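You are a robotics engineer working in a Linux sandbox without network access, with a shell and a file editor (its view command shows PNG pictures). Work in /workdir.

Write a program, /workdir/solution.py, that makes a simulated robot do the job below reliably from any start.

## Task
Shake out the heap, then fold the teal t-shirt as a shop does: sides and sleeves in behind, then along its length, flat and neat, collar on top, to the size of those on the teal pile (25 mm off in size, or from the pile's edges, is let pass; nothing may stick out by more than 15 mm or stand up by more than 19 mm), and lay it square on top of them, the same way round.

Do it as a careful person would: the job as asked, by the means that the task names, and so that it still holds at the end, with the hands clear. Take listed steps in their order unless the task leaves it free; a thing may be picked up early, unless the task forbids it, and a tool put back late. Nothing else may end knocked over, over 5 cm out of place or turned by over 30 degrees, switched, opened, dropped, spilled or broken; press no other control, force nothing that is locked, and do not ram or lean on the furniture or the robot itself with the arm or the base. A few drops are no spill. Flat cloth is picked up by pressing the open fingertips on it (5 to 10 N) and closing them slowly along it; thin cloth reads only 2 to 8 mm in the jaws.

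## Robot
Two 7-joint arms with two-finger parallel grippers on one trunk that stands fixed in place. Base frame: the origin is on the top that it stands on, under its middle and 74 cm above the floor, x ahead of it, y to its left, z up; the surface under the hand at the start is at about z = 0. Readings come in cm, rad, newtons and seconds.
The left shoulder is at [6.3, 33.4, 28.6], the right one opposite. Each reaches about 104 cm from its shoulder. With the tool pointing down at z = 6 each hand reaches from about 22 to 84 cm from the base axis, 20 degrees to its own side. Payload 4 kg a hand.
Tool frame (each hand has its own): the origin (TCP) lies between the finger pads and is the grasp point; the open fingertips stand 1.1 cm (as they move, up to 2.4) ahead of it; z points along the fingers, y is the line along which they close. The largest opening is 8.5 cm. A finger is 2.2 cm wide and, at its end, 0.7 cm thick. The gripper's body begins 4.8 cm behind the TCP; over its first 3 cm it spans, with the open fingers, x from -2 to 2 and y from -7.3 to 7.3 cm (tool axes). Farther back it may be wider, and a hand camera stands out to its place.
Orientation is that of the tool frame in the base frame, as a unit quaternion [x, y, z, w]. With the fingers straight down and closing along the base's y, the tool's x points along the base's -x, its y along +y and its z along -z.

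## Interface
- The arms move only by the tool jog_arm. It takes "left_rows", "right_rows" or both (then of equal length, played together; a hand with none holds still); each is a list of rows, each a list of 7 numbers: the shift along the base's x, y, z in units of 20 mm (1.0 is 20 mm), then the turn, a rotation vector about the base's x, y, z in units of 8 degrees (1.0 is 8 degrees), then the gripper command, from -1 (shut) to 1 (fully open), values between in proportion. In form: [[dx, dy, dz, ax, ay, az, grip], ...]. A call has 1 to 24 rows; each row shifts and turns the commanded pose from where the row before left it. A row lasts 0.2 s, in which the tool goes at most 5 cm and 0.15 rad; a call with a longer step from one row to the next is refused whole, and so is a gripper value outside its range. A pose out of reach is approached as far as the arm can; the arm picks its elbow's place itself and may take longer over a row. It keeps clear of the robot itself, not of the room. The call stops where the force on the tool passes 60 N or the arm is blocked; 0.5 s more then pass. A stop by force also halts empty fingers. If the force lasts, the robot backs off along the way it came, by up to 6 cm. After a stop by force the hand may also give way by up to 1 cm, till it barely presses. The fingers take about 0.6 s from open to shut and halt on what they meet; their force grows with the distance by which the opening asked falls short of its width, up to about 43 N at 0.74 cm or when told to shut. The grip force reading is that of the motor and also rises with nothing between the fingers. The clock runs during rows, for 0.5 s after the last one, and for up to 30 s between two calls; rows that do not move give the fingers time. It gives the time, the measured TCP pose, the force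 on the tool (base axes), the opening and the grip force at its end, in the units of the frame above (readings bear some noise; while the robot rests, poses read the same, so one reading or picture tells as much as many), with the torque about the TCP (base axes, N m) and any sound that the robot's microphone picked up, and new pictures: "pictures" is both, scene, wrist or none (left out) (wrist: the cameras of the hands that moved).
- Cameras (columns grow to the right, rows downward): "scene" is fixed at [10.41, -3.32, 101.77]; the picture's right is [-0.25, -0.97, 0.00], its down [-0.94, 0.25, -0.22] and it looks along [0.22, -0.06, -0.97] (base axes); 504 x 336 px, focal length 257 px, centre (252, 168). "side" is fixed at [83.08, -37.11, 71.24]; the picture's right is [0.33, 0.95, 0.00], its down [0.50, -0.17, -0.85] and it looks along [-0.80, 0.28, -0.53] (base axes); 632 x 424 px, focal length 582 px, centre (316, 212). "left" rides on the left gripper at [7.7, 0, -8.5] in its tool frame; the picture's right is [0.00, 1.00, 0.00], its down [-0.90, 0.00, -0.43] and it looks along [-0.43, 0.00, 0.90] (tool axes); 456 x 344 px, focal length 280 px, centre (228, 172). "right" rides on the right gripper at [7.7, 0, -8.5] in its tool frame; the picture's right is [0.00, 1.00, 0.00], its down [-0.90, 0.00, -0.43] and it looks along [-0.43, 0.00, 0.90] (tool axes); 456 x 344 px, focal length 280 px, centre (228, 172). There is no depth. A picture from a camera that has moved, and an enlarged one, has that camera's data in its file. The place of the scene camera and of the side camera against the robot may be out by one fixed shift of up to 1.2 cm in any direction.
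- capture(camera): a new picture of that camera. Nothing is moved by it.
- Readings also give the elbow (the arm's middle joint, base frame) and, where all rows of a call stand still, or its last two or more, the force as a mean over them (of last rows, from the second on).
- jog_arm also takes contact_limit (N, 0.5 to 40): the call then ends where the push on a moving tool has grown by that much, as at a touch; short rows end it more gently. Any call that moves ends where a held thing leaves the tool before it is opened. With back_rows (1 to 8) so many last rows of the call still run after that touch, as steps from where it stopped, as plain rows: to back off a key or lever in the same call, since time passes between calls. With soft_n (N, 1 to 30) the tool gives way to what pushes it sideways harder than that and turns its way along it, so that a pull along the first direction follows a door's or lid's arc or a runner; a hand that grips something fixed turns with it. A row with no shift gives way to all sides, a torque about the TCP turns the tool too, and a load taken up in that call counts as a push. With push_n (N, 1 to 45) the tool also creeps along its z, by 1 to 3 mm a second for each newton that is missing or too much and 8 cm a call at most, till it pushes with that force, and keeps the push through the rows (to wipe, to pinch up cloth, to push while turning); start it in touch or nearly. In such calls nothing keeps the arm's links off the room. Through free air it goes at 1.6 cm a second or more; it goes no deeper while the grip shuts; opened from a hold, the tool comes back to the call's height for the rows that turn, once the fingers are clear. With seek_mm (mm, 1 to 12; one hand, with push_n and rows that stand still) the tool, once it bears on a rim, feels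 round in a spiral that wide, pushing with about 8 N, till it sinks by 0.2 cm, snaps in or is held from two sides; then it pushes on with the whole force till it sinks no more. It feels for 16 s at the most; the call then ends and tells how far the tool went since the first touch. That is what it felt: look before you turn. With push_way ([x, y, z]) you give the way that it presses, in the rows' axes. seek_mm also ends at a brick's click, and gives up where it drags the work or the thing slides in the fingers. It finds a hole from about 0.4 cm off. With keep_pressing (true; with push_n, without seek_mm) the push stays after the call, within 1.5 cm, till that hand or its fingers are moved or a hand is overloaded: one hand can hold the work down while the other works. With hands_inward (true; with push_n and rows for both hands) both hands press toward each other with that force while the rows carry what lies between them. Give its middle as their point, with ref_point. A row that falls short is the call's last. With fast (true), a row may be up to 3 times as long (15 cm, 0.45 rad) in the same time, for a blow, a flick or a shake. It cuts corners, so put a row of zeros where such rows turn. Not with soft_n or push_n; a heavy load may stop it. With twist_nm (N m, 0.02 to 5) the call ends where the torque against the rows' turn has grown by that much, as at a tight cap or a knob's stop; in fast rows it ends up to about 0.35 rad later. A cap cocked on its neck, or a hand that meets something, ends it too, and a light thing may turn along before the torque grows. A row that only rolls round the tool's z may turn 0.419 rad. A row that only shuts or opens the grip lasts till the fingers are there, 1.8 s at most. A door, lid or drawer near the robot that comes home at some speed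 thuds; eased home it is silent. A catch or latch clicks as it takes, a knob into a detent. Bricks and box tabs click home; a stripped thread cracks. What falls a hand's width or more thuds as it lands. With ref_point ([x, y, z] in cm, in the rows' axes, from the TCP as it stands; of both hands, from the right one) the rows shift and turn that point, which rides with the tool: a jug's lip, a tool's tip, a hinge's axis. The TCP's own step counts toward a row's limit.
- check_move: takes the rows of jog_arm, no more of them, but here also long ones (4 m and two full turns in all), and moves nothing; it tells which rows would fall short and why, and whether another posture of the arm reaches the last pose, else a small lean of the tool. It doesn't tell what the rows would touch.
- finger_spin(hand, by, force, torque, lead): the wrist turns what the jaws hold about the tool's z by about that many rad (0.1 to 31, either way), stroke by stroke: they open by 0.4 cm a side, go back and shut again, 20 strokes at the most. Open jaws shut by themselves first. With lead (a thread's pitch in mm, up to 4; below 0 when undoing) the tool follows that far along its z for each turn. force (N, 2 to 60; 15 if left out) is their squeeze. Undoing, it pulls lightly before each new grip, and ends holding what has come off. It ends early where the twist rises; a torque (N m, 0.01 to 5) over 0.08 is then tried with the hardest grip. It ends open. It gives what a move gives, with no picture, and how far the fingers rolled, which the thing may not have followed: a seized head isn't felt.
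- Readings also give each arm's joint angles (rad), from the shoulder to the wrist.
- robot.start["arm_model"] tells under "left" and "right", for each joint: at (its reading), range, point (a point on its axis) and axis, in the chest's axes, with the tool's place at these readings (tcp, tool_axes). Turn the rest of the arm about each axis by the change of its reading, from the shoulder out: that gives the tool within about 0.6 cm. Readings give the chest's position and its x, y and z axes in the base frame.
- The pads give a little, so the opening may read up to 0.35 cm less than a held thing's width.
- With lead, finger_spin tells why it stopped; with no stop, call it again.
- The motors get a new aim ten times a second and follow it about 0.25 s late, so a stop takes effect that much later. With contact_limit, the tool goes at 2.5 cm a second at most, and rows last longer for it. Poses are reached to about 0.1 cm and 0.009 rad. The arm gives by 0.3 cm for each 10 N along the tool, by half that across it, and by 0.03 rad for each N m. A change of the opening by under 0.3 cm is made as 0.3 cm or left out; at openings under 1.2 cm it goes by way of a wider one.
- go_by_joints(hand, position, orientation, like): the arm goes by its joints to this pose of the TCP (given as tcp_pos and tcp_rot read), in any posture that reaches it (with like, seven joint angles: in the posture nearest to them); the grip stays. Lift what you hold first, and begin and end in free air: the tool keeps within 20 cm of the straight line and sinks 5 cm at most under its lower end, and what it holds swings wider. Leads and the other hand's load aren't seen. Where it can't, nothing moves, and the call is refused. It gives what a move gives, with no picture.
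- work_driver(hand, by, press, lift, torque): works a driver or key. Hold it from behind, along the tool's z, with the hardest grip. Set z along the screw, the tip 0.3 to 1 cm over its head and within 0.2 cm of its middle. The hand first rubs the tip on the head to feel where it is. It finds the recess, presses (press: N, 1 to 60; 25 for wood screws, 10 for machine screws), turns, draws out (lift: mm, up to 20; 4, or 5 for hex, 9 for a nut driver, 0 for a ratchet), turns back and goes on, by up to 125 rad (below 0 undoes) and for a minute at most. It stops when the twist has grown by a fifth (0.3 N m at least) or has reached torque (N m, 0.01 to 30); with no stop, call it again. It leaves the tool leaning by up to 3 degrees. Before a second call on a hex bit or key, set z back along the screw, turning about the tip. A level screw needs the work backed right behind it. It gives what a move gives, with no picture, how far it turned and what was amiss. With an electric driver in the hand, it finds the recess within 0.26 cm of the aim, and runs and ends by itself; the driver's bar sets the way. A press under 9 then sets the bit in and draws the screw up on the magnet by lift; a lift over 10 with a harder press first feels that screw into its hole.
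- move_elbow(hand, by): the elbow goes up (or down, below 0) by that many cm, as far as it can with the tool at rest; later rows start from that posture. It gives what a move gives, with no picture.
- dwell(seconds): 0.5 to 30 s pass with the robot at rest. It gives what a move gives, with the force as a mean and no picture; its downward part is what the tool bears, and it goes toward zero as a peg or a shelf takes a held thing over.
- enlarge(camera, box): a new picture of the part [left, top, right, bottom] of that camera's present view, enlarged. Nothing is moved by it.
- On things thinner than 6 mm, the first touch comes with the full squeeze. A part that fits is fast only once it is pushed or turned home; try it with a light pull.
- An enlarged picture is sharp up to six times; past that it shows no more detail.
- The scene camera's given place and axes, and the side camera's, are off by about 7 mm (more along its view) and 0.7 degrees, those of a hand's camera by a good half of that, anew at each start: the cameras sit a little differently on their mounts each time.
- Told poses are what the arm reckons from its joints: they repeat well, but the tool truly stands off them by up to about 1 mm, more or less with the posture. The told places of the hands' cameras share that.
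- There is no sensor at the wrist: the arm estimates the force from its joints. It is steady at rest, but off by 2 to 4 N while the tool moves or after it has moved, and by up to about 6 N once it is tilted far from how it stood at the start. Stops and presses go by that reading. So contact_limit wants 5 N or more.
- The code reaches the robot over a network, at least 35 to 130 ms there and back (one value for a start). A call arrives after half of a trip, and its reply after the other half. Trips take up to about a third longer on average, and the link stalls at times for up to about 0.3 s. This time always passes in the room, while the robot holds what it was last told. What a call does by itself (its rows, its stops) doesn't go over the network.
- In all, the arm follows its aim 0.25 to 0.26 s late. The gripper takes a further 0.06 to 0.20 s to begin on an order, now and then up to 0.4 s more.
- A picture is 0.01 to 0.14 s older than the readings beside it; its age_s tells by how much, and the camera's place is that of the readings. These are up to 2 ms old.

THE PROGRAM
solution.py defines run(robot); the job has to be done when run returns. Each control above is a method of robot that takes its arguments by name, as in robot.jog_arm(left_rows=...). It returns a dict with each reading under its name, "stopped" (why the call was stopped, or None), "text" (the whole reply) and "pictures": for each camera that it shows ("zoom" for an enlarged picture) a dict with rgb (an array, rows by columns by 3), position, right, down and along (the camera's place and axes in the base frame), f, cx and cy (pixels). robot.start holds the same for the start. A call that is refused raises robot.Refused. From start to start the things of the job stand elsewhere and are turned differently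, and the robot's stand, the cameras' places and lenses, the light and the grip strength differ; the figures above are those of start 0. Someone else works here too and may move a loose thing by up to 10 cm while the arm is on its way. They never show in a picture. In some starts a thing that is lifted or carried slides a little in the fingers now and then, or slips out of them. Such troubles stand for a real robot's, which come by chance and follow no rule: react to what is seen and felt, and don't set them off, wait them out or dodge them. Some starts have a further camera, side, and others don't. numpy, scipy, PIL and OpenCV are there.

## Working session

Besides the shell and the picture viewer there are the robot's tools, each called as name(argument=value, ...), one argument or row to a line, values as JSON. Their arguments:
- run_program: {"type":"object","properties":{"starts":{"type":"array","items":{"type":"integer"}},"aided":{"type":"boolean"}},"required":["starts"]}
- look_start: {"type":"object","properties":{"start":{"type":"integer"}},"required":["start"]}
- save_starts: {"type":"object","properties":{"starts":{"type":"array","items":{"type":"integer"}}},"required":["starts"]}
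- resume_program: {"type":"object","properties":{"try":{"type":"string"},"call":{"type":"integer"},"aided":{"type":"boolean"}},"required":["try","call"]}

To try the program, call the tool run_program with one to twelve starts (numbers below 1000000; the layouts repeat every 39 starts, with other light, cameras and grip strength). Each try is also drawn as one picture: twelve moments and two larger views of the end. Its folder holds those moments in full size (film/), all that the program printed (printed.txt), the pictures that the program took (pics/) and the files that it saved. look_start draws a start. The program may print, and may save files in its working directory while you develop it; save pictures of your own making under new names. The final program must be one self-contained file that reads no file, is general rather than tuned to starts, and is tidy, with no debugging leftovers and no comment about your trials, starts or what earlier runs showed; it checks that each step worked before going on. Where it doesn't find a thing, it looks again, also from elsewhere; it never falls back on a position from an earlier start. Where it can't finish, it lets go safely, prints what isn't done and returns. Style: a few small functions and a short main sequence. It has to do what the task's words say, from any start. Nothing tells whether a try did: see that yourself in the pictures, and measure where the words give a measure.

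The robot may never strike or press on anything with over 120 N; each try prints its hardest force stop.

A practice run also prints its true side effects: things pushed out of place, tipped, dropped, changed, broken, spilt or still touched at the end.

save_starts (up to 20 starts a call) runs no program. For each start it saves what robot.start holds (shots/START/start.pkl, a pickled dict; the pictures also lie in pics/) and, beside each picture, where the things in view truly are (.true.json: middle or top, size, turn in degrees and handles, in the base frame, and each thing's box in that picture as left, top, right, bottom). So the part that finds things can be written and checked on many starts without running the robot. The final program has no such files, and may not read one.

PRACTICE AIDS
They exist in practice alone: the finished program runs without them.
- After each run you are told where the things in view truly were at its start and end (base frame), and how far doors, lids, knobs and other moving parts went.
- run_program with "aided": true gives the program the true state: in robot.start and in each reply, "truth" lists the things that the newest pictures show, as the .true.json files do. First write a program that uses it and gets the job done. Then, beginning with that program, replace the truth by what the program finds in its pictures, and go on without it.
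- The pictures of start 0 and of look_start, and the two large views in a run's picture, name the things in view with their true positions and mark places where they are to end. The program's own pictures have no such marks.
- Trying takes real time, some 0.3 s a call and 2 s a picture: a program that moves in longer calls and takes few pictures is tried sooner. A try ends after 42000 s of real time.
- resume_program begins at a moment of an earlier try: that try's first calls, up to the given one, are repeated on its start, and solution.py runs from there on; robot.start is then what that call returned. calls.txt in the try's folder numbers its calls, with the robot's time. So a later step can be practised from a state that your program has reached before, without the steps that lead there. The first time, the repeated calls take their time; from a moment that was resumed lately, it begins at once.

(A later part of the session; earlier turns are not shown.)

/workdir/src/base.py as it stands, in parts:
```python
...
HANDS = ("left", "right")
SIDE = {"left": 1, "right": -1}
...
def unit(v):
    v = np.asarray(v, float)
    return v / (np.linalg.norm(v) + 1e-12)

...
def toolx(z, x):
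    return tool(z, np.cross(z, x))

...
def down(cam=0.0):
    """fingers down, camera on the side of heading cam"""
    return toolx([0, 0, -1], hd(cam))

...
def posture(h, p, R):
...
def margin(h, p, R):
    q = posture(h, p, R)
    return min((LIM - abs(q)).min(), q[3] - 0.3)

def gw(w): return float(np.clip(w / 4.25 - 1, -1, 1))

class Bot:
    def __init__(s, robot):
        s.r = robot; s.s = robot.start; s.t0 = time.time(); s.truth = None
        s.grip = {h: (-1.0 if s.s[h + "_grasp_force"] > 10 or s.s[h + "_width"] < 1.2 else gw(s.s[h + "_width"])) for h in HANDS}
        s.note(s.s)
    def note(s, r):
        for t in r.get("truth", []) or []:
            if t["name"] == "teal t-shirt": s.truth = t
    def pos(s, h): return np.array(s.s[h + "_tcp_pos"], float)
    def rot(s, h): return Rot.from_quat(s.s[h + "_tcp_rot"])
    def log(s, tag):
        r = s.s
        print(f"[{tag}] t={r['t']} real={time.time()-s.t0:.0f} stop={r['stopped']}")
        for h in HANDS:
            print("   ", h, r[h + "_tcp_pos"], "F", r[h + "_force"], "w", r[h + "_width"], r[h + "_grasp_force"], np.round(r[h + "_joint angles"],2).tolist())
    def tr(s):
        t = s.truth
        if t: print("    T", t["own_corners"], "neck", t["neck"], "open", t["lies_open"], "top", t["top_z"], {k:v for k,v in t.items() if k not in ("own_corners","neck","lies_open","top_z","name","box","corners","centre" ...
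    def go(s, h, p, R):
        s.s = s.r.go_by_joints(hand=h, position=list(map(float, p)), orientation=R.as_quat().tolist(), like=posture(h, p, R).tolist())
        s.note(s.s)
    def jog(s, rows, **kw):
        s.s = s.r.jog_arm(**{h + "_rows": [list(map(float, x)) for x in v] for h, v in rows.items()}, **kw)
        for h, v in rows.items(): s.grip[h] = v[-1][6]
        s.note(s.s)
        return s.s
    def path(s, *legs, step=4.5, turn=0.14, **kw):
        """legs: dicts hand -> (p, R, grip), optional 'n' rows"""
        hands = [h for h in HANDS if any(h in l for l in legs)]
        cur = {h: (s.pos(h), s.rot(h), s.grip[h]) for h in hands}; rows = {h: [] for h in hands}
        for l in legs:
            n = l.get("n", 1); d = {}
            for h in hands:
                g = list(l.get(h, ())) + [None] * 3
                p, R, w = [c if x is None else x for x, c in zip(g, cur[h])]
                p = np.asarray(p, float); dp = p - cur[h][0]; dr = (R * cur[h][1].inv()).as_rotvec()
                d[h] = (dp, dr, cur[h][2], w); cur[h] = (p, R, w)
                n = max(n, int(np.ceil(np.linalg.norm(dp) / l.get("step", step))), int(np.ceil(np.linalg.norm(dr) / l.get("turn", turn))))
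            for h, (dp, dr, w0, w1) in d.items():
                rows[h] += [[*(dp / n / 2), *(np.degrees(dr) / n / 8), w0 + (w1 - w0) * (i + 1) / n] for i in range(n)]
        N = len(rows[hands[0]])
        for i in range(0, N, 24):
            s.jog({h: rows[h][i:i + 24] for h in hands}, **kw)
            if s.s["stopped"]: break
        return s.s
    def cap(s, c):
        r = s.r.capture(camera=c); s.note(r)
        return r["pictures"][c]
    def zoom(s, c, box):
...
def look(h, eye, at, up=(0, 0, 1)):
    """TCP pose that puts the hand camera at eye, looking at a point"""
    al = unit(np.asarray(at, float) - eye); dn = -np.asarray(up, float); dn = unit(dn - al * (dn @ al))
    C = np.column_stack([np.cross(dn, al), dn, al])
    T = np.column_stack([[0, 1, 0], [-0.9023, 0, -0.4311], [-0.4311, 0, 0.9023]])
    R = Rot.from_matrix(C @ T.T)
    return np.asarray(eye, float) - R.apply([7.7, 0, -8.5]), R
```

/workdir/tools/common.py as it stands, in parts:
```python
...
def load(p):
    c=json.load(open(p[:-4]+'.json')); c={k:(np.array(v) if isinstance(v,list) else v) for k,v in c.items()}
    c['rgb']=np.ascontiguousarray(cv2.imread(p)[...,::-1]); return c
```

View /workdir/view/a.png

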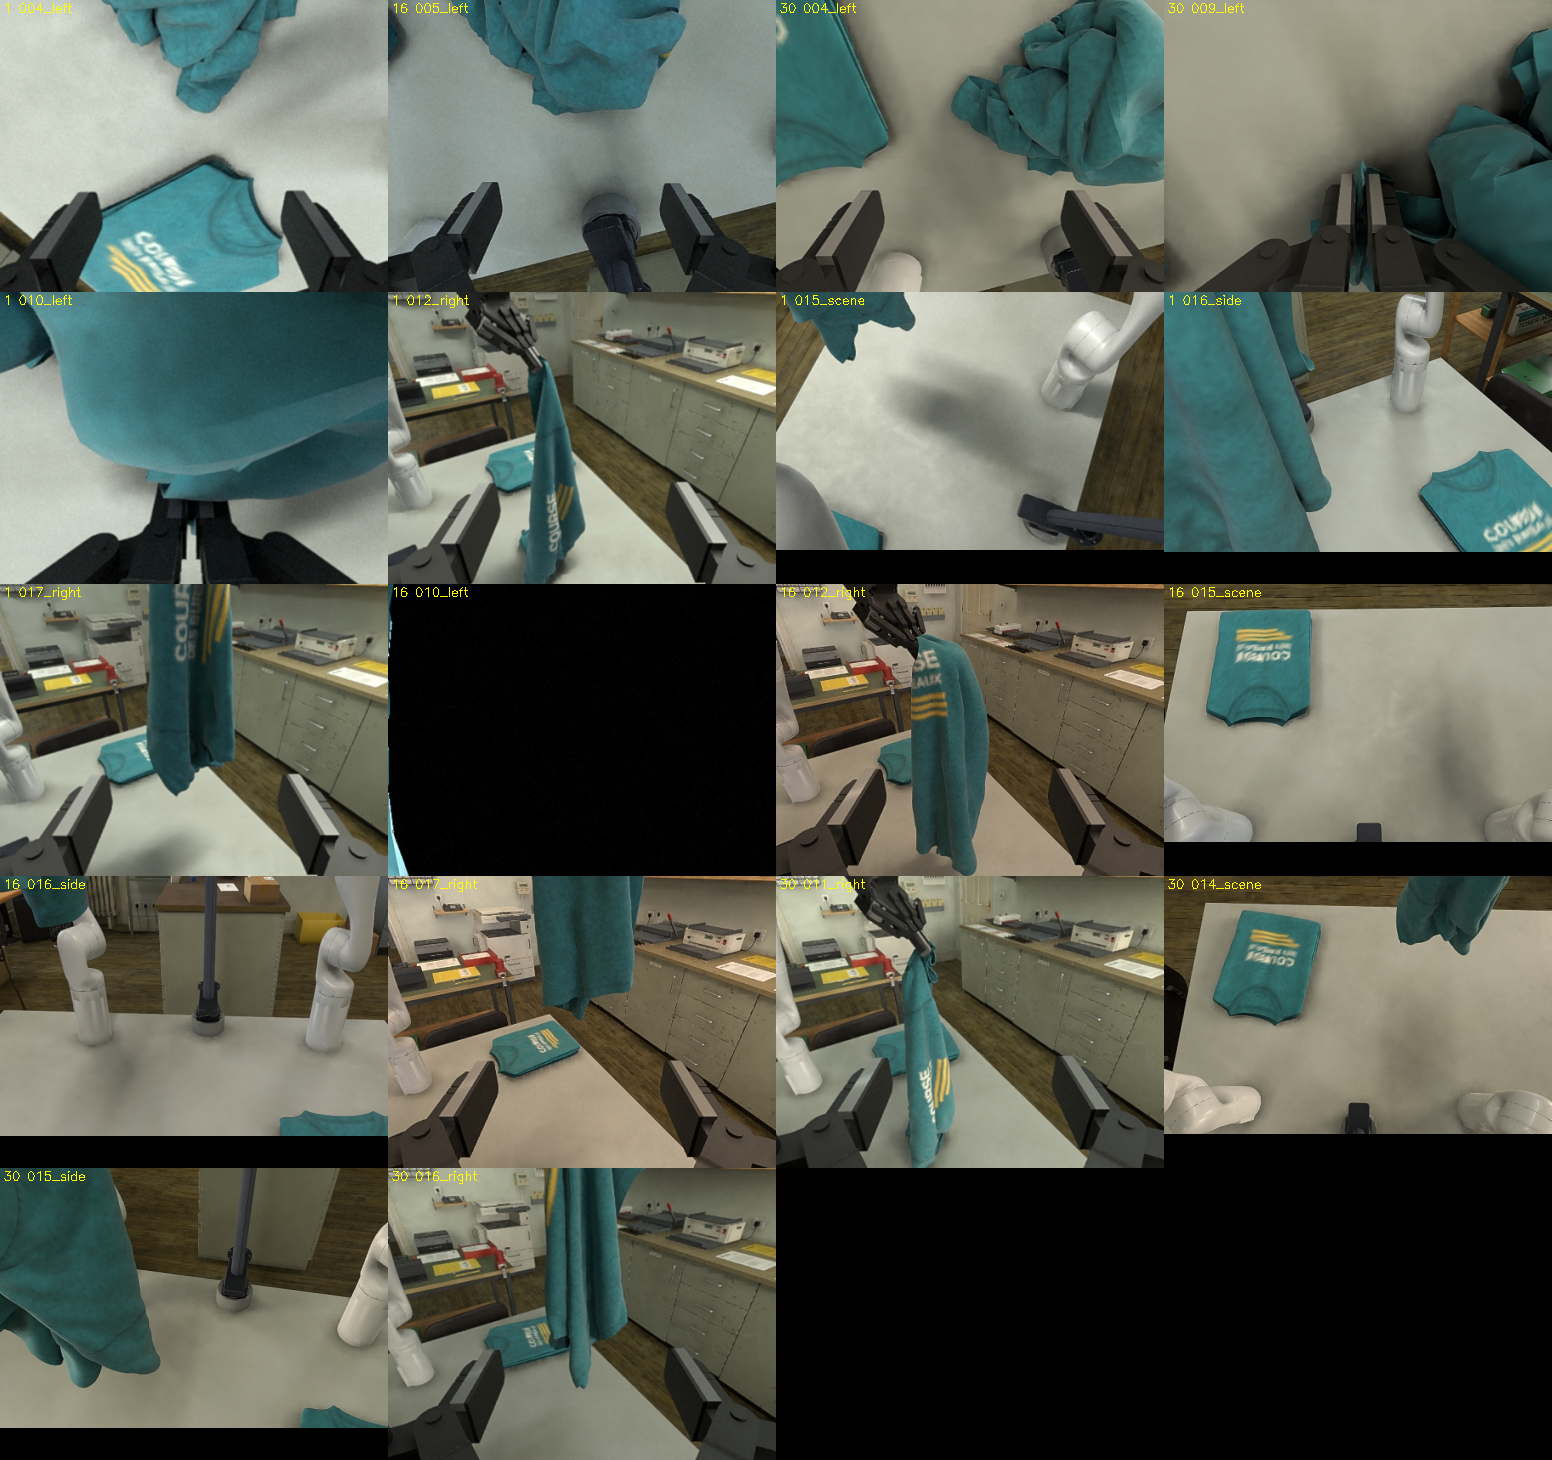

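```bash
cd /workdir; python3 - <<'E'
import re
s=open('src/base.py').read()
s=s.replace('''        print(f"[{tag}] t={r['t']} real={time.time()-s.t0:.0f} stop={r['stopped']}")
        for h in HANDS:
            print("   ", h, r[h + "_tcp_pos"], "F", r[h + "_force"], "w", r[h + "_width"], r[h + "_grasp_force"], np.round(r[h + "_joint angles"],2).tolist())''',
'''        L(f"[{tag}] call={s.n} t={r['t']} real={time.time()-s.t0:.0f}" + (f" STOP {r['stopped']}" if r['stopped'] else ""))
        for h in HANDS:
            L("   ", h[0], r[h + "_tcp_pos"], "F", r[h + "_force"], "w", r[h + "_width"], r[h + "_grasp_force"], np.round(r[h + "_joint angles"],1).tolist())''')
s=s.replace('if t: print("    T"','if t: L("    T"')
s=s.replace('class Bot:','''def L(*a):
    with open("log.txt", "a") as f: print(*a, file=f)

class Bot:''')
s=s.replace('s.truth = None','s.truth = None; s.n = -1')
s=s.replace('''    def note(s, r):
''','''    def note(s, r):
        s.n += 1
        if r.get("stopped"): L("  !! call", s.n, r["stopped"])
''')
s=s.replace('''    def cap(s, c):
        r = s.r.capture(camera=c); s.note(r)
        return r["pictures"][c]''','''    def cap(s, c, tag="x"):
        r = s.r.capture(camera=c); s.note(r)
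        s.keep(r["pictures"][c], tag + "_" + c)
        return r["pictures"][c]
    def keep(s, pic, tag):
        import pickle
        pickle.dump(dict(pic=pic, truth=s.truth, state={k: v for k, v in s.s.items() if k not in ("pictures", "text")}), open(f"p{s.n:03d}_{tag}.pkl", "wb"))''')
open('src/base.py','w').write(s)
import pickle
tab={}
for i in range(39):
    d=pickle.load(open(f'shots/{i}/start.pkl','rb')); tab[i]=d['left_tcp_pos'][:2]+d['right_tcp_pos'][:2]
open('src/ident.py','w').write('TAB = '+repr(tab)+'''
def ident(robot):
    s = robot.start; v = np.array(s["left_tcp_pos"][:2] + s["right_tcp_pos"][:2])
    return min(TAB, key=lambda i: np.linalg.norm(v - TAB[i]))
''')
E
cat > src/e3.py <<'E'
def tipz(w): return 1.1 + 1.3 * np.sqrt(max(0, 1 - (w / 8.5) ** 2))

def pinch(b, h, P, R, w, n=4, force=7):
    P = np.array([P[0], P[1], 0.0])
    b.path({h: (P + [0, 0, 9], R, gw(w))}, {h: (P + [0, 0, tipz(w) + 1.0],), "step": 3}); b.log("near")
    b.jog({h: [[0, 0, 0, 0, 0, 0, g] for g in np.linspace(gw(w), -1, n + 1)[1:]]}, push_n=force); b.log("shut")

def shake(b, hands, d, n=2):
    d = np.array(d) / 2
    seq = [d, 0 * d, -d, 0 * d] * n
    b.jog({h: [[*x, 0, 0, 0, -1] for x in seq] for h in hands}, fast=True)

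def shots(b, tag, cams=("scene", "side")):
    for c in cams: b.cap(c, tag)
    b.log(tag); b.tr()

def run(robot):
    b = Bot(robot); sid = ident(robot); k = STARTS.index(sid); b.log(f"start {sid} k={k}"); b.tr()
    t = b.truth; c = np.array(t["centre"]); S = np.array(t["own_corners"][2])
    d = unit((S - c) * [1, 1, 0]); P = (S - 1.5 * d) * [1, 1, 0]
    cam = np.degrees(np.arctan2(d[1], d[0]))
    while cam > 60: cam -= 180
    RA = toolx([0, 1, 0], [0, 0, -1])
    b.go("right", [45, -50, 45], down(0))
    b.go("right", [52, -40, 27], RA)
    b.go("left", P + [0, 0, 25], down(cam))
    pinch(b, "left", P, None, 5.0)
    RL = toolx([0.7, -0.7, 0.1], [0, 0, 1])
    b.path({"left": (P + [0, 0, 20],)}, {"left": ([48, -8, 99], RL)}); b.log("lift")
    shake(b, ["left"], [0, 0, -9]); shots(b, "hang", ("right",))
    b.path({"right": ([40, -38, 27],)}); shots(b, "hang2", ("right",))
    T = np.array(min(b.truth["own_corners"], key=lambda p: p[2]))
    G = T + [0, 0, 1.5]
    b.path({"right": (G + [0, -12, 0],)}); shots(b, "pre", ("right",))
    b.path({"right": (G + [0, 0.5, 0],), "step": 3}, {"right": (G + [0, 0.5, 0.1], None, -1), "n": 3}, {"right": (G + [0, 0.5, 0.2], None, -1), "n": 2}); shots(b, "got", ("right",))
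    span = [68, 70, 66][k % 3]
    DL, DR = toolx([0.3, -0.3, -1], [0, 1, 0]), toolx([0, 0.3, -1], [0, -1, 0])
    b.path({"left": ([40, 2, 80], toolx([0.6, -0.6, -0.4], [0, 0, 1])), "right": ([42, -35, 42], toolx([0, 1, -1], [0, 0, -1]))},
           {"left": ([28, 18, 56], toolx([0.3, -0.3, -1], [1, 0, 0])), "right": ([28, 18 - span, 52], DR)}); shots(b, "diag")
    shake(b, HANDS, [0, 0, -6], 1); shots(b, "diag2")
    b.path({"left": ([32, 18, 44],), "right": ([32, 18 - span, 44],)}, {"left": ([62, 18, 14],), "right": ([62, 18 - span, 14],)}); shots(b, "laid")
    b.path({"left": ([62, 18, 14.2], None, 1), "n": 2}, {"left": ([55, 10, 30],)}, {"left": ([32, -18, 45], down(-45))}); shots(b, "see", ("left", "scene"))
    S = np.array(b.truth["own_corners"][3]); d = unit((S - b.truth["centre"]) * [1, 1, 0])
    cam = np.degrees(np.arctan2(-d[1], -d[0]))
    if cam > 20: cam -= 180
    P = S - 1.5 * d; P[2] = 0
    pinch(b, "left", P, down(cam), 5.0)
    span = [44, 46, 42, 48][k % 4]
    UL, UR = toolx([0.4, -0.6, -0.6], [0, 0, 1]), toolx([0.5, 0.3, -0.7], [0, -1, 0])
    yl = -3
    b.path({"left": (P + [3, 3, 18],), "right": ([55, -52, 22],)}, {"left": ([40, yl, 74], UL), "right": ([40, yl - span, 66], UR)}); shots(b, "s1")
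    shake(b, HANDS, [0, 0, -8], 2); shots(b, "s1b")
    step = [4.5, 3.0][k // 6]
    if k % 2 == 0:
        EL, ER = toolx([0.6, -0.5, -0.7], [0, 0, 1]), toolx([0.5, 0.0, -0.8], [0, -1, 0])
        b.path({"left": ([20, yl, 72],), "right": ([22, yl - span, 61],)},
               {"left": ([80, yl, 8], EL), "right": ([70, yl - span, 5], ER), "step": step})
    else:
        EL, ER = toolx([-0.3, -0.2, -1], [1, 0, 0]), toolx([-0.3, 0.2, -1], [0, -1, 0])
        b.path({"left": ([74, yl, 60], toolx([0.7, -0.4, -0.3], [0, 0, 1])), "right": ([72, yl - span, 50], toolx([0.7, 0, -0.6], [0, -1, 0]))},
               {"left": ([40, yl, 20], down(0)), "right": ([48, yl - span, 14], down(-90)), "step": step},
               {"left": ([14, yl - 6, 9], EL), "right": ([24, yl - span - 6, 4], ER), "step": step})
    shots(b, "flat")
    pl, pr = b.pos("left"), b.pos("right")
    b.path({"left": (pl + [0, 0, 0.1], None, 1), "right": (pr + [0, 0, 0.1], None, 1), "n": 3}, {"left": (pl + [0, 2, 15],), "right": (pr + [0, -2, 15],)})
    b.go("left", [40, 35, 45], down(0))
    b.go("right", *look("right", [48, -25, 70], [44, -25, 0], [1, 0, 0])); shots(b, "top", ("right", "scene", "side"))
E
echo 'STARTS=[1,3,5,6,7,9,12,16,23,0,28,34]' > src/st.py; cat src/base.py src/ident.py src/st.py src/e3.py > solution.py
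cat > tools/t1.py <<'E'
exec(open('src/base.py').read())
np.set_printoptions(precision=2,suppress=True)
RA = toolx([0, 1, 0], [0, 0, -1]);UL, UR = toolx([0.4, -0.6, -0.6], [0, 0, 1]), toolx([0.5, 0.3, -0.7], [0, -1, 0])
for h,p,R in [('right',[52,-40,27],RA),('right',[40,-38,27],RA),('right',[48,-8,27],RA),('right',[48,-20,27],RA),('left',[48,-8,99],toolx([0.7, -0.7, 0.1], [0, 0, 1])),
 ('left',[40, 2, 80], toolx([0.6, -0.6, -0.4], [0, 0, 1])),('right',[42, -35, 42], toolx([0, 1, -1], [0, 0, -1])),('left',[28, 18, 56], toolx([0.3, -0.3, -1], [1, 0, 0])),('right',[28,-50,52],toolx([0, 0.3, -1], [0, -1, 0])),('right',[62,-50,14],toolx([0, 0.3, -1], [0, -1, 0])),
 ('left',[32,-18,45],down(-45)),('left',[40,-3,74],UL),('right',[40,-49,66],UR),('left',[20,-3,72],UL),('right',[22,-49,61],UR),('left',[80,-3,8],toolx([0.6, -0.5, -0.7], [0, 0, 1])),('right',[70,-49,5],toolx([0.5, 0.0, -0.8], [0, -1, 0])),
 ('left',[74,-3,60],toolx([0.7, -0.4, -0.3], [0, 0, 1])),('right',[72,-49,50],toolx([0.7, 0, -0.6], [0, -1, 0])),('left',[14,-9,9],toolx([-0.3, -0.2, -1], [1, 0, 0])),('right',[24,-55,4],toolx([-0.3, 0.2, -1], [0, -1, 0]))]:
    print(h,p,posture(h,p,R),round(margin(h,p,R),2))
E
python3 tools/t1.py
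```

```text
right [52, -40, 27] [-0.69  1.07  0.    1.26 -1.05  2.05 -0.68] -0.01
right [40, -38, 27] [-0.81  0.92  0.    1.69 -0.83  1.95 -0.39] 0.09
right [48, -8, 27] [-0.14  0.85  0.    1.94 -1.44  1.62 -0.35] 0.42
right [48, -20, 27] [-0.4   0.88  0.    1.83 -1.2   1.74 -0.41] 0.3
left [48, -8, 99] [ 0.76  0.28  0.    0.27 -0.03  0.92  0.02] -0.03
left [40, 2, 80] [ 0.67 -0.09  0.    0.85 -0.11  1.25  0.09] 0.55
right [42, -35, 42] [-0.59  0.29  0.    1.44 -0.66  1.85 -1.03] 0.19
left [28, 18, 56] [ 0.45 -0.3   0.    1.35 -0.13  1.71 -0.53] 0.33
right [28, -50, 52] [-0.87  0.11  0.    1.09 -0.22  2.15 -0.81] -0.11
right [62, -50, 14] [-0.43  0.88  0.    1.07 -0.27  1.33 -1.05] 0.71
left [32, -18, 45] [ 1.1   0.88  0.    0.    0.    2.26 -0.31] -0.3
left [40, -3, 74] [ 0.66  0.13  0.    0.6  -0.25  1.56  0.21] 0.3
right [40, -49, 66] [-0.99  0.16  0.    0.73 -0.81  2.05 -0.93] -0.01
left [20, -3, 72] [ 1.52 -0.16  0.    0.97  0.41  1.53 -0.38] 0.51
right [22, -49, 61] [-1.61 -0.04  0.    1.15 -0.79  2.29 -0.32] -0.25
left [80, -3, 8] [ 0.36  1.05  0.    1.24 -1.42  0.25  1.64] 0.94
right [70, -49, 5] [-0.32  0.85  0.    1.66 -1.03  0.2  -0.27] 0.87
left [74, -3, 60] [ 0.47  0.41  0.    1.05 -0.11  0.47  0.11] 0.75
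right [72, -49, 50] [-0.36  0.34  0.    1.17 -0.37  0.84 -1.08] 0.87
left [14, -9, 9] [ 1.14  0.56  0.    1.99 -0.61  0.63 -0.6 ] 0.54
right [24, -55, 4] [-0.81  0.66  0.    2.06  0.11  0.76 -0.88] 0.47
```

```bash
cd /workdir; python3 - <<'E'
s=open('src/base.py').read()
s=s.replace('def gw(w)','''def aim(h, p, cam, want=0):
    """fingers as nearly down (or at tilt want) as the arm can hold them at p"""
    e = unit([p[0] - 6, p[1] - 33 * SIDE[h], 0]); axis = np.cross(e, [0, 0, 1]); best = None
    for tilt in sorted(range(-60, 125, 4), key=lambda t: abs(t - want)):
        R = Rot.from_rotvec(axis * np.radians(tilt)) * down(cam)
        q = posture(h, p, R); m = min(2.36 - q[3], q[3] - 0.55, 1.86 - abs(q[5]), q[1] + 0.8)
        if m >= 0: return R
        if best is None or m > best[0]: best = (m, R)
    return best[1]

def gw(w)''')
s=s.replace('''                p, R, w = [c if x is None else x for x, c in zip(g, cur[h])]
''','''                p, R, w = [c if x is None else x for x, c in zip(g, cur[h])]
                if not isinstance(R, Rot): R = aim(h, p, R)
''')
s=s.replace('''    def go(s, h, p, R):
''','''    def go(s, h, p, R):
        if not isinstance(R, Rot): R = aim(h, p, R)
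''')
open('src/base.py','w').write(s)
s=open('src/e3.py').read()
a=s.index('    RA = toolx')
s=s[:a]+'''    RA = toolx([0.2, 1, 0], [0, 0, -1])
    b.go("right", [45, -50, 45], 0)
    b.go("right", [54, -38, 27], RA)
    b.go("left", P + [0, 0, 25], cam)
    pinch(b, "left", P, None, 5.0)
    b.path({"left": (P + [0, 0, 20],)}, {"left": ([42, -2, 60], -40)}, {"left": ([48, -6, 99], -40)}); b.log("lift")
    shake(b, ["left"], [0, 0, -9]); shots(b, "hang", ("right",))
    b.path({"right": ([42, -36, 27],)}); shots(b, "hang2", ("right",))
    T = np.array(min(b.truth["own_corners"], key=lambda p: p[2]))
    G = T + [0, 0, 1.5]; z = RA.apply([0, 0, 1])
    b.path({"right": (G - 12 * z,)}); shots(b, "pre", ("right",))
    G = G + 0.5 * z
    b.path({"right": (G,), "step": 3}, {"right": (G + [0, 0, 0.1], None, -1), "n": 3}, {"right": (G + [0, 0, 0.2], None, -1), "n": 2}); shots(b, "got", ("right",))
    span = [68, 70, 66][k % 3]
    b.path({"left": ([40, 4, 80], -10), "right": ([42, -33, 42], toolx([0.4, 0.8, -1], [0, -1, 0]))},
           {"left": ([28, 18, 54], 20), "right": ([28, 18 - span, 52], -90)}); shots(b, "diag")
    shake(b, HANDS, [0, 0, -6], 1); shots(b, "diag2")
    b.path({"left": ([32, 18, 44], 20), "right": ([32, 18 - span, 44], -90)}, {"left": ([62, 18, 14], 20), "right": ([62, 18 - span, 14], -90)}); shots(b, "laid")
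    b.path({"left": ([62, 18, 14.2], None, 1), "n": 2}, {"left": ([55, 10, 26], 0)}, {"left": ([32, -18, 32], -45)}); shots(b, "see", ("left", "scene"))
    S = np.array(b.truth["own_corners"][3]); d = unit((S - b.truth["centre"]) * [1, 1, 0])
    cam = np.degrees(np.arctan2(-d[1], -d[0]))
    if cam > 50: cam -= 180
    P = S - 1.5 * d; P[2] = 0
    pinch(b, "left", P, cam, 5.0)
    span = [44, 46, 42, 48][k % 4]
    yl = -3
    b.path({"left": (P + [3, 3, 18], cam), "right": ([55, -52, 22], -90)}, {"left": ([40, yl, 74], 0), "right": ([40, yl - span, 66], -90)}); shots(b, "s1")
    shake(b, HANDS, [0, 0, -8], 2); shots(b, "s1b")
    step = [4.5, 3.0][k // 6]
    if k % 2 == 0:
        b.path({"left": ([22, yl, 72], 0), "right": ([25, yl - span, 61], -90)},
               {"left": ([50, yl, 40], 0), "right": ([48, yl - span, 33], -90), "step": step},
               {"left": ([80, yl, 8], 0), "right": ([72, yl - span, 5], -90), "step": step})
    else:
        b.path({"left": ([74, yl, 60], 0), "right": ([72, yl - span, 50], -90)},
               {"left": ([40, yl, 20], 0), "right": ([48, yl - span, 14], -90), "step": step},
               {"left": ([16, yl - 4, 9], 0), "right": ([26, yl - span - 4, 4], -90), "step": step})
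    shots(b, "flat")
    pl, pr = b.pos("left"), b.pos("right")
    b.path({"left": (pl + [0, 0, 0.1], None, 1), "right": (pr + [0, 0, 0.1], None, 1), "n": 3}, {"left": (pl + [0, 2, 15],), "right": (pr + [0, -2, 15],)})
    b.path({"left": ([40, 0, 30], 0), "right": ([42, -40, 30], -45)}, {"left": ([40, 35, 40], 0)})
    b.go("right", *look("right", [48, -25, 70], [44, -25, 0], [1, 0, 0])); shots(b, "top", ("right", "scene", "side"))
'''
open('src/e3.py','w').write(s)
E
cat src/base.py src/ident.py src/st.py src/e3.py > solution.py
cat > tools/fake.py <<'E'
"""kinematic dry run: checks that code runs and poses have margin"""
import sys,pickle,numpy as np,os
os.makedirs('/tmp/dry',exist_ok=True)
src=open('solution.py').read(); sid=int(sys.argv[1])
d=pickle.load(open(f'shots/{sid}/start.pkl','rb'))
import json; tr=json.load(open(f'shots/{sid}/pics/000_scene.true.json'))['things']
os.chdir('/tmp/dry'); open('log.txt','w')
G={}; exec(src,G); Rot=G['Rot']
class R:
    class Refused(Exception): pass
    def __init__(s): s.start=dict(d,truth=tr); s.s=dict(s.start); s.t=0
    def out(s): s.s=dict(s.s,t=round(s.t,1)); return s.s
    def chk(s,h):
        p,R=s.s[h+'_tcp_pos'],Rot.from_quat(s.s[h+'_tcp_rot']); q=G['posture'](h,p,R); m=G['margin'](h,p,R); s.s[h+'_joint angles']=q.tolist()
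        if m<0.03: print('low margin',round(s.t,1),h,np.round(p,0),np.round(q,2))
    def go_by_joints(s,hand,position,orientation,like=None):
        s.s=dict(s.s); s.s[hand+'_tcp_pos']=position; s.s[hand+'_tcp_rot']=orientation; s.t+=4; s.chk(hand); return s.out()
    def jog_arm(s,**k):
        s.s=dict(s.s)
        for h in ('left','right'):
            rows=k.get(h+'_rows') or []
            assert len(rows)<=24
            for r in rows:
                r=np.array(r); f=3 if k.get('fast') else 1
                assert np.linalg.norm(r[:3])*2<=5*f and np.radians(np.linalg.norm(r[3:6])*8)<=0.15*f and -1<=r[6]<=1,r
                s.s[h+'_tcp_pos']=(np.array(s.s[h+'_tcp_pos'])+2*r[:3]).round(3).tolist()
                s.s[h+'_tcp_rot']=(Rot.from_rotvec(np.radians(8*r[3:6]))*Rot.from_quat(s.s[h+'_tcp_rot'])).as_quat().tolist(); s.chk(h)
                s.s[h+'_width']=max(0.4,(r[6]+1)*4.25)
            if rows: n=len(rows)
        s.t+=0.5+0.2*n; return s.out()
    def capture(s,camera): return s.out()
    def dwell(s,seconds): s.t+=seconds; return s.out()
r=R(); G['run'](r); print('time',r.t)
E
python3 tools/fake.py 1 | tail -30;python3 tools/fake.py 3 | tail -20
```

```text
time 66.80000000000001
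time 67.2
```

run_program(
  starts=[1,3,5,6,7,9,12,16,23,0,28,34],
  aided=true,
)

```text
start 1: the program ran to its end; ended at 114 s after 44 calls; force stops 0; side effects: none; picture: runs/006_start1/film.png
truly, at the start (base frame, cm): teal t-shirt middle [26.4, -3.8, 4.4], its own corners (two of the hem, then the upper outer ends) [[35.8, -2.7, 0.4], [25.4, -5.8, 0.2], [34.0, 9.3, 1.2], [33.4, -9.6, 0.1]], the middle of its top edge [15.2, -1.0, 0.4], 12% lying open; folded teal t-shirt middle [50.3, 30.3, 2.9], turned 89.0 degrees; folded teal t-shirt middle [48.6, 31.2, 0.9], turned 86.0 degrees
truly, at the end (base frame, cm): teal t-shirt middle [53.8, -19.5, 0.4], its own corners (two of the hem, then the upper outer ends) [[77.4, -46.1, -5.2], [41.1, -41.6, 0.8], [25.1, -7.0, 0.1], [73.9, -4.6, -9.0]], the middle of its top edge [46.7, -1.9, 2.1], 55% lying open; folded teal t-shirt middle [50.3, 30.3, 2.9], turned 89.0 degrees; folded teal t-shirt middle [48.6, 31.2, 0.9], turned 86.0 degrees

start 3: the program ran to its end; ended at 107 s after 45 calls; force stops 0; side effects: none; picture: runs/006_start3/film.png
truly, at the start (base frame, cm): teal t-shirt middle [27.3, 5.2, 4.4], its own corners (two of the hem, then the upper outer ends) [[36.6, 6.3, 0.4], [26.3, 3.3, 0.2], [35.0, 18.3, 1.2], [34.3, -0.6, 0.1]], the middle of its top edge [16.2, 8.2, 0.4], 12% lying open; folded teal t-shirt middle [48.7, 39.5, 2.9], turned 86.0 degrees; folded teal t-shirt middle [47.1, 40.9, 0.9], turned 83.0 degrees
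truly, at the end (base frame, cm): teal t-shirt middle [47.3, -21.1, 0.3], its own corners (two of the hem, then the upper outer ends) [[23.7, -53.3, 0.2], [67.2, -55.7, 1.3], [77.2, -9.3, -8.7], [14.5, -6.5, 1.2]], the middle of its top edge [48.4, 3.7, 0.2], 80% lying open; folded teal t-shirt middle [48.7, 39.5, 2.9], turned 86.0 degrees; folded teal t-shirt middle [47.1, 40.9, 0.9], turned 83.0 degrees

start 5: the program ran to its end; ended at 108 s after 43 calls; force stops 0; side effects: none; picture: runs/006_start5/film.png
truly, at the start (base frame, cm): teal t-shirt middle [35.9, 4.1, 4.4], its own corners (two of the hem, then the upper outer ends) [[45.1, 6.1, 0.4], [35.1, 2.0, 0.2], [42.2, 17.8, 1.2], [43.5, -1.0, 0.1]], the middle of its top edge [24.5, 5.8, 0.4], 12% lying open; folded teal t-shirt middle [48.3, 39.8, 2.9], turned 94.0 degrees; folded teal t-shirt middle [46.7, 40.1, 0.9], turned 91.0 degrees
truly, at the end (base frame, cm): teal t-shirt middle [55.1, -17.5, -0.4], its own corners (two of the hem, then the upper outer ends) [[72.8, -47.1, 0.4], [42.7, -49.2, 0.2], [26.3, -0.4, 0.1], [76.3, -4.0, -13.7]], the middle of its top edge [51.1, -7.0, 1.7], 61% lying open; folded teal t-shirt middle [48.3, 39.8, 2.9], turned 94.0 degrees; folded teal t-shirt middle [46.7, 40.1, 0.9], turned 91.0 degrees

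start 6: the program ran to its end; ended at 101 s after 45 calls; force stops 0; side effects: none; picture: runs/006_start6/film.png
truly, at the start (base frame, cm): teal t-shirt middle [25.0, 5.4, 4.4], its own corners (two of the hem, then the upper outer ends) [[34.4, 5.2, 0.4], [23.7, 3.6, 0.2], [34.3, 17.3, 1.2], [31.2, -1.3, 0.1]], the middle of its top edge [14.3, 9.6, 0.4], 12% lying open; folded teal t-shirt middle [52.2, 39.5, 2.9], turned 91.0 degrees; folded teal t-shirt middle [50.4, 40.1, 0.9], turned 89.0 degrees
truly, at the end (base frame, cm): teal t-shirt middle [44.8, -23.0, 0.6], its own corners (two of the hem, then the upper outer ends) [[22.8, -56.4, 0.4], [62.5, -56.9, 0.7], [57.7, -14.3, 0.1], [12.5, -7.5, 1.0]], the middle of its top edge [47.8, 4.9, 0.2], 79% lying open; folded teal t-shirt middle [52.2, 39.5, 2.9], turned 91.0 degrees; folded teal t-shirt middle [50.4, 40.1, 0.9], turned 89.0 degrees

start 7: the program ran to its end; ended at 110 s after 44 calls; force stops 0; side effects: none; picture: runs/006_start7/film.png
truly, at the start (base frame, cm): teal t-shirt middle [21.0, -4.1, 4.4], its own corners (two of the hem, then the upper outer ends) [[30.4, -3.1, 0.4], [19.9, -6.0, 0.2], [28.8, 8.9, 1.2], [27.9, -10.0, 0.1]], the middle of its top edge [9.8, -1.0, 0.4], 12% lying open; folded teal t-shirt middle [44.4, 30.3, 2.9], turned 96.0 degrees; folded teal t-shirt middle [42.8, 30.3, 0.9], turned 93.0 degrees
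truly, at the end (base frame, cm): teal t-shirt middle [52.0, -18.8, -0.9], its own corners (two of the hem, then the upper outer ends) [[70.4, -43.0, -15.6], [45.2, -52.2, 0.2], [25.0, -3.5, 0.1], [72.5, -5.1, -12.8]], the middle of its top edge [45.0, -6.7, 2.1], 58% lying open; folded teal t-shirt middle [44.4, 30.3, 2.9], turned 96.0 degrees; folded teal t-shirt middle [42.8, 30.3, 0.9], turned 93.0 degrees

start 9: the program ran to its end; ended at 108 s after 45 calls; force stops 0; side effects: none; picture: runs/006_start9/film.png
truly, at the start (base frame, cm): teal t-shirt middle [24.8, -9.6, 4.4], its own corners (two of the hem, then the upper outer ends) [[34.3, -9.9, 0.4], [23.6, -11.4, 0.2], [34.4, 2.2, 1.2], [30.9, -16.4, 0.1]], the middle of its top edge [14.2, -5.2, 0.4], 12% lying open; folded teal t-shirt middle [44.9, 25.1, 2.9], turned 96.0 degrees; folded teal t-shirt middle [43.2, 25.1, 0.9], turned 93.0 degrees
truly, at the end (base frame, cm): teal t-shirt middle [46.6, -20.9, -0.4], its own corners (two of the hem, then the upper outer ends) [[23.8, -53.7, 0.2], [66.6, -56.3, 1.6], [72.4, -5.9, -13.4], [14.8, -7.9, 2.1]], the middle of its top edge [50.9, -1.5, 0.2], 78% lying open; folded teal t-shirt middle [44.9, 25.1, 2.9], turned 96.0 degrees; folded teal t-shirt middle [43.2, 25.1, 0.9], turned 93.0 degrees

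start 12: the program ran to its end; ended at 104 s after 45 calls; force stops 0; side effects: none; picture: runs/006_start12/film.png
truly, at the start (base frame, cm): teal t-shirt middle [25.8, -6.4, 4.4], its own corners (two of the hem, then the upper outer ends) [[35.2, -5.4, 0.4], [24.8, -8.4, 0.2], [33.5, 6.6, 1.2], [32.8, -12.3, 0.1]], the middle of its top edge [14.7, -3.5, 0.4], 12% lying open; folded teal t-shirt middle [40.0, 30.3, 2.9], turned 93.0 degrees; folded teal t-shirt middle [38.3, 30.8, 0.9], turned 90.0 degrees
truly, at the end (base frame, cm): teal t-shirt middle [52.7, -17.4, -3.0], its own corners (two of the hem, then the upper outer ends) [[65.6, -36.5, -22.1], [40.6, -45.8, 1.3], [26.0, -3.1, 0.3], [64.4, -4.8, -21.8]], the middle of its top edge [48.6, 1.0, 2.2], 44% lying open; folded teal t-shirt middle [40.0, 30.3, 2.9], turned 93.0 degrees; folded teal t-shirt middle [38.3, 30.8, 0.9], turned 90.0 degrees

start 16: the program ran to its end; ended at 109 s after 45 calls; force stops 0; side effects: none; picture: runs/006_start16/film.png
truly, at the start (base frame, cm): teal t-shirt middle [31.6, -6.3, 4.4], its own corners (two of the hem, then the upper outer ends) [[41.0, -6.3, 0.3], [30.3, -8.2, 0.2], [40.5, 5.9, 1.2], [37.9, -12.8, 0.1]], the middle of its top edge [20.8, -2.3, 0.4], 12% lying open; folded teal t-shirt middle [52.2, 29.5, 2.9], turned 91.0 degrees; folded teal t-shirt middle [50.4, 30.1, 0.9], turned 89.0 degrees
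truly, at the end (base frame, cm): teal t-shirt middle [45.9, -23.1, 0.3], its own corners (two of the hem, then the upper outer ends) [[24.0, -56.3, 0.2], [51.8, -48.0, 0.1], [76.6, -8.6, -9.0], [13.5, -7.6, 1.2]], the middle of its top edge [49.9, -3.1, 0.2], 73% lying open; folded teal t-shirt middle [52.2, 29.5, 2.9], turned 91.0 degrees; folded teal t-shirt middle [50.4, 30.1, 0.9], turned 89.0 degrees

start 23: the program ran to its end; ended at 109 s after 45 calls; force stops 0; side effects: none; picture: runs/006_start23/film.png
truly, at the start (base frame, cm): teal t-shirt middle [34.7, -15.7, 4.4], its own corners (two of the hem, then the upper outer ends) [[43.9, -17.9, 0.4], [33.1, -17.2, 0.2], [46.5, -6.2, 1.2], [39.3, -23.6, 0.1]], the middle of its top edge [25.3, -9.1, 0.4], 12% lying open; folded teal t-shirt middle [50.3, 20.2, 2.9], turned 92.0 degrees; folded teal t-shirt middle [48.5, 20.8, 0.9], turned 89.0 degrees
truly, at the end (base frame, cm): teal t-shirt middle [57.8, -15.9, -1.3], its own corners (two of the hem, then the upper outer ends) [[77.5, -43.8, -7.3], [36.6, -48.0, 0.2], [32.7, 2.2, 0.1], [76.6, 0.5, -16.1]], the middle of its top edge [54.0, -7.2, 2.3], 57% lying open; folded teal t-shirt middle [50.3, 20.2, 2.9], turned 92.0 degrees; folded teal t-shirt middle [48.5, 20.8, 0.9], turned 89.0 degrees

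start 0: the program ran to its end; ended at 107 s after 44 calls; force stops 0; side effects: run shirt on the floor; picture: runs/006_start0/film.png
truly, at the start (base frame, cm): teal t-shirt middle [18.2, -11.7, 4.4], its own corners (two of the hem, then the upper outer ends) [[27.6, -12.3, 0.4], [16.8, -13.4, 0.2], [28.1, -0.2, 1.2], [24.0, -18.6, 0.1]], the middle of its top edge [7.7, -6.9, 0.4], 12% lying open; folded teal t-shirt middle [36.9, 24.4, 2.9], turned 90.0 degrees; folded teal t-shirt middle [35.1, 25.3, 0.9], turned 87.0 degrees
truly, at the end (base frame, cm): teal t-shirt middle [66.1, -19.6, -71.8], its own corners (two of the hem, then the upper outer ends) [[87.2, -32.0, -73.7], [70.2, -20.6, -69.7], [48.6, -6.5, -73.7], [66.1, -24.5, -72.8]], the middle of its top edge [54.2, -32.1, -73.8], 23% lying open; folded teal t-shirt middle [36.9, 24.4, 2.9], turned 90.0 degrees; folded teal t-shirt middle [35.1, 25.3, 0.9], turned 87.0 degrees

start 28: the program ran to its end; ended at 106 s after 45 calls; force stops 0; side effects: none; picture: runs/006_start28/film.png
truly, at the start (base frame, cm): teal t-shirt middle [24.2, -10.3, 4.4], its own corners (two of the hem, then the upper outer ends) [[33.5, -11.8, 0.4], [22.6, -11.9, 0.2], [35.1, 0.2, 1.2], [29.3, -17.8, 0.1]], the middle of its top edge [14.2, -4.5, 0.4], 12% lying open; folded teal t-shirt middle [47.2, 24.5, 2.9], turned 91.0 degrees; folded teal t-shirt middle [45.4, 25.1, 0.9], turned 89.0 degrees
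truly, at the end (base frame, cm): teal t-shirt middle [42.0, -38.9, 2.3], its own corners (two of the hem, then the upper outer ends) [[71.2, -43.3, -6.3], [38.6, -44.7, 1.6], [50.5, -20.9, 0.7], [31.4, -44.6, 3.7]], the middle of its top edge [33.1, -42.9, 0.4], 26% lying open; folded teal t-shirt middle [47.2, 24.5, 2.9], turned 91.0 degrees; folded teal t-shirt middle [45.4, 25.1, 0.9], turned 89.0 degrees

start 34: the program ran to its end; ended at 108 s after 45 calls; force stops 0; side effects: none; picture: runs/006_start34/film.png
truly, at the start (base frame, cm): teal t-shirt middle [29.7, -15.2, 4.4], its own corners (two of the hem, then the upper outer ends) [[39.1, -16.0, 0.4], [28.3, -16.9, 0.2], [39.9, -4.0, 1.2], [35.4, -22.3, 0.1]], the middle of its top edge [19.4, -10.1, 0.4], 12% lying open; folded teal t-shirt middle [48.9, 19.9, 2.9], turned 88.0 degrees; folded teal t-shirt middle [47.2, 21.0, 0.9], turned 85.0 degrees
truly, at the end (base frame, cm): teal t-shirt middle [43.8, -23.1, 0.9], its own corners (two of the hem, then the upper outer ends) [[24.4, -56.0, 0.5], [50.9, -46.2, 0.2], [57.0, -15.5, 0.1], [12.5, -7.3, 0.8]], the middle of its top edge [46.4, -0.7, 0.2], 66% lying open; folded teal t-shirt middle [48.9, 19.9, 2.9], turned 88.0 degrees; folded teal t-shirt middle [47.2, 21.0, 0.9], turned 85.0 degrees
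```

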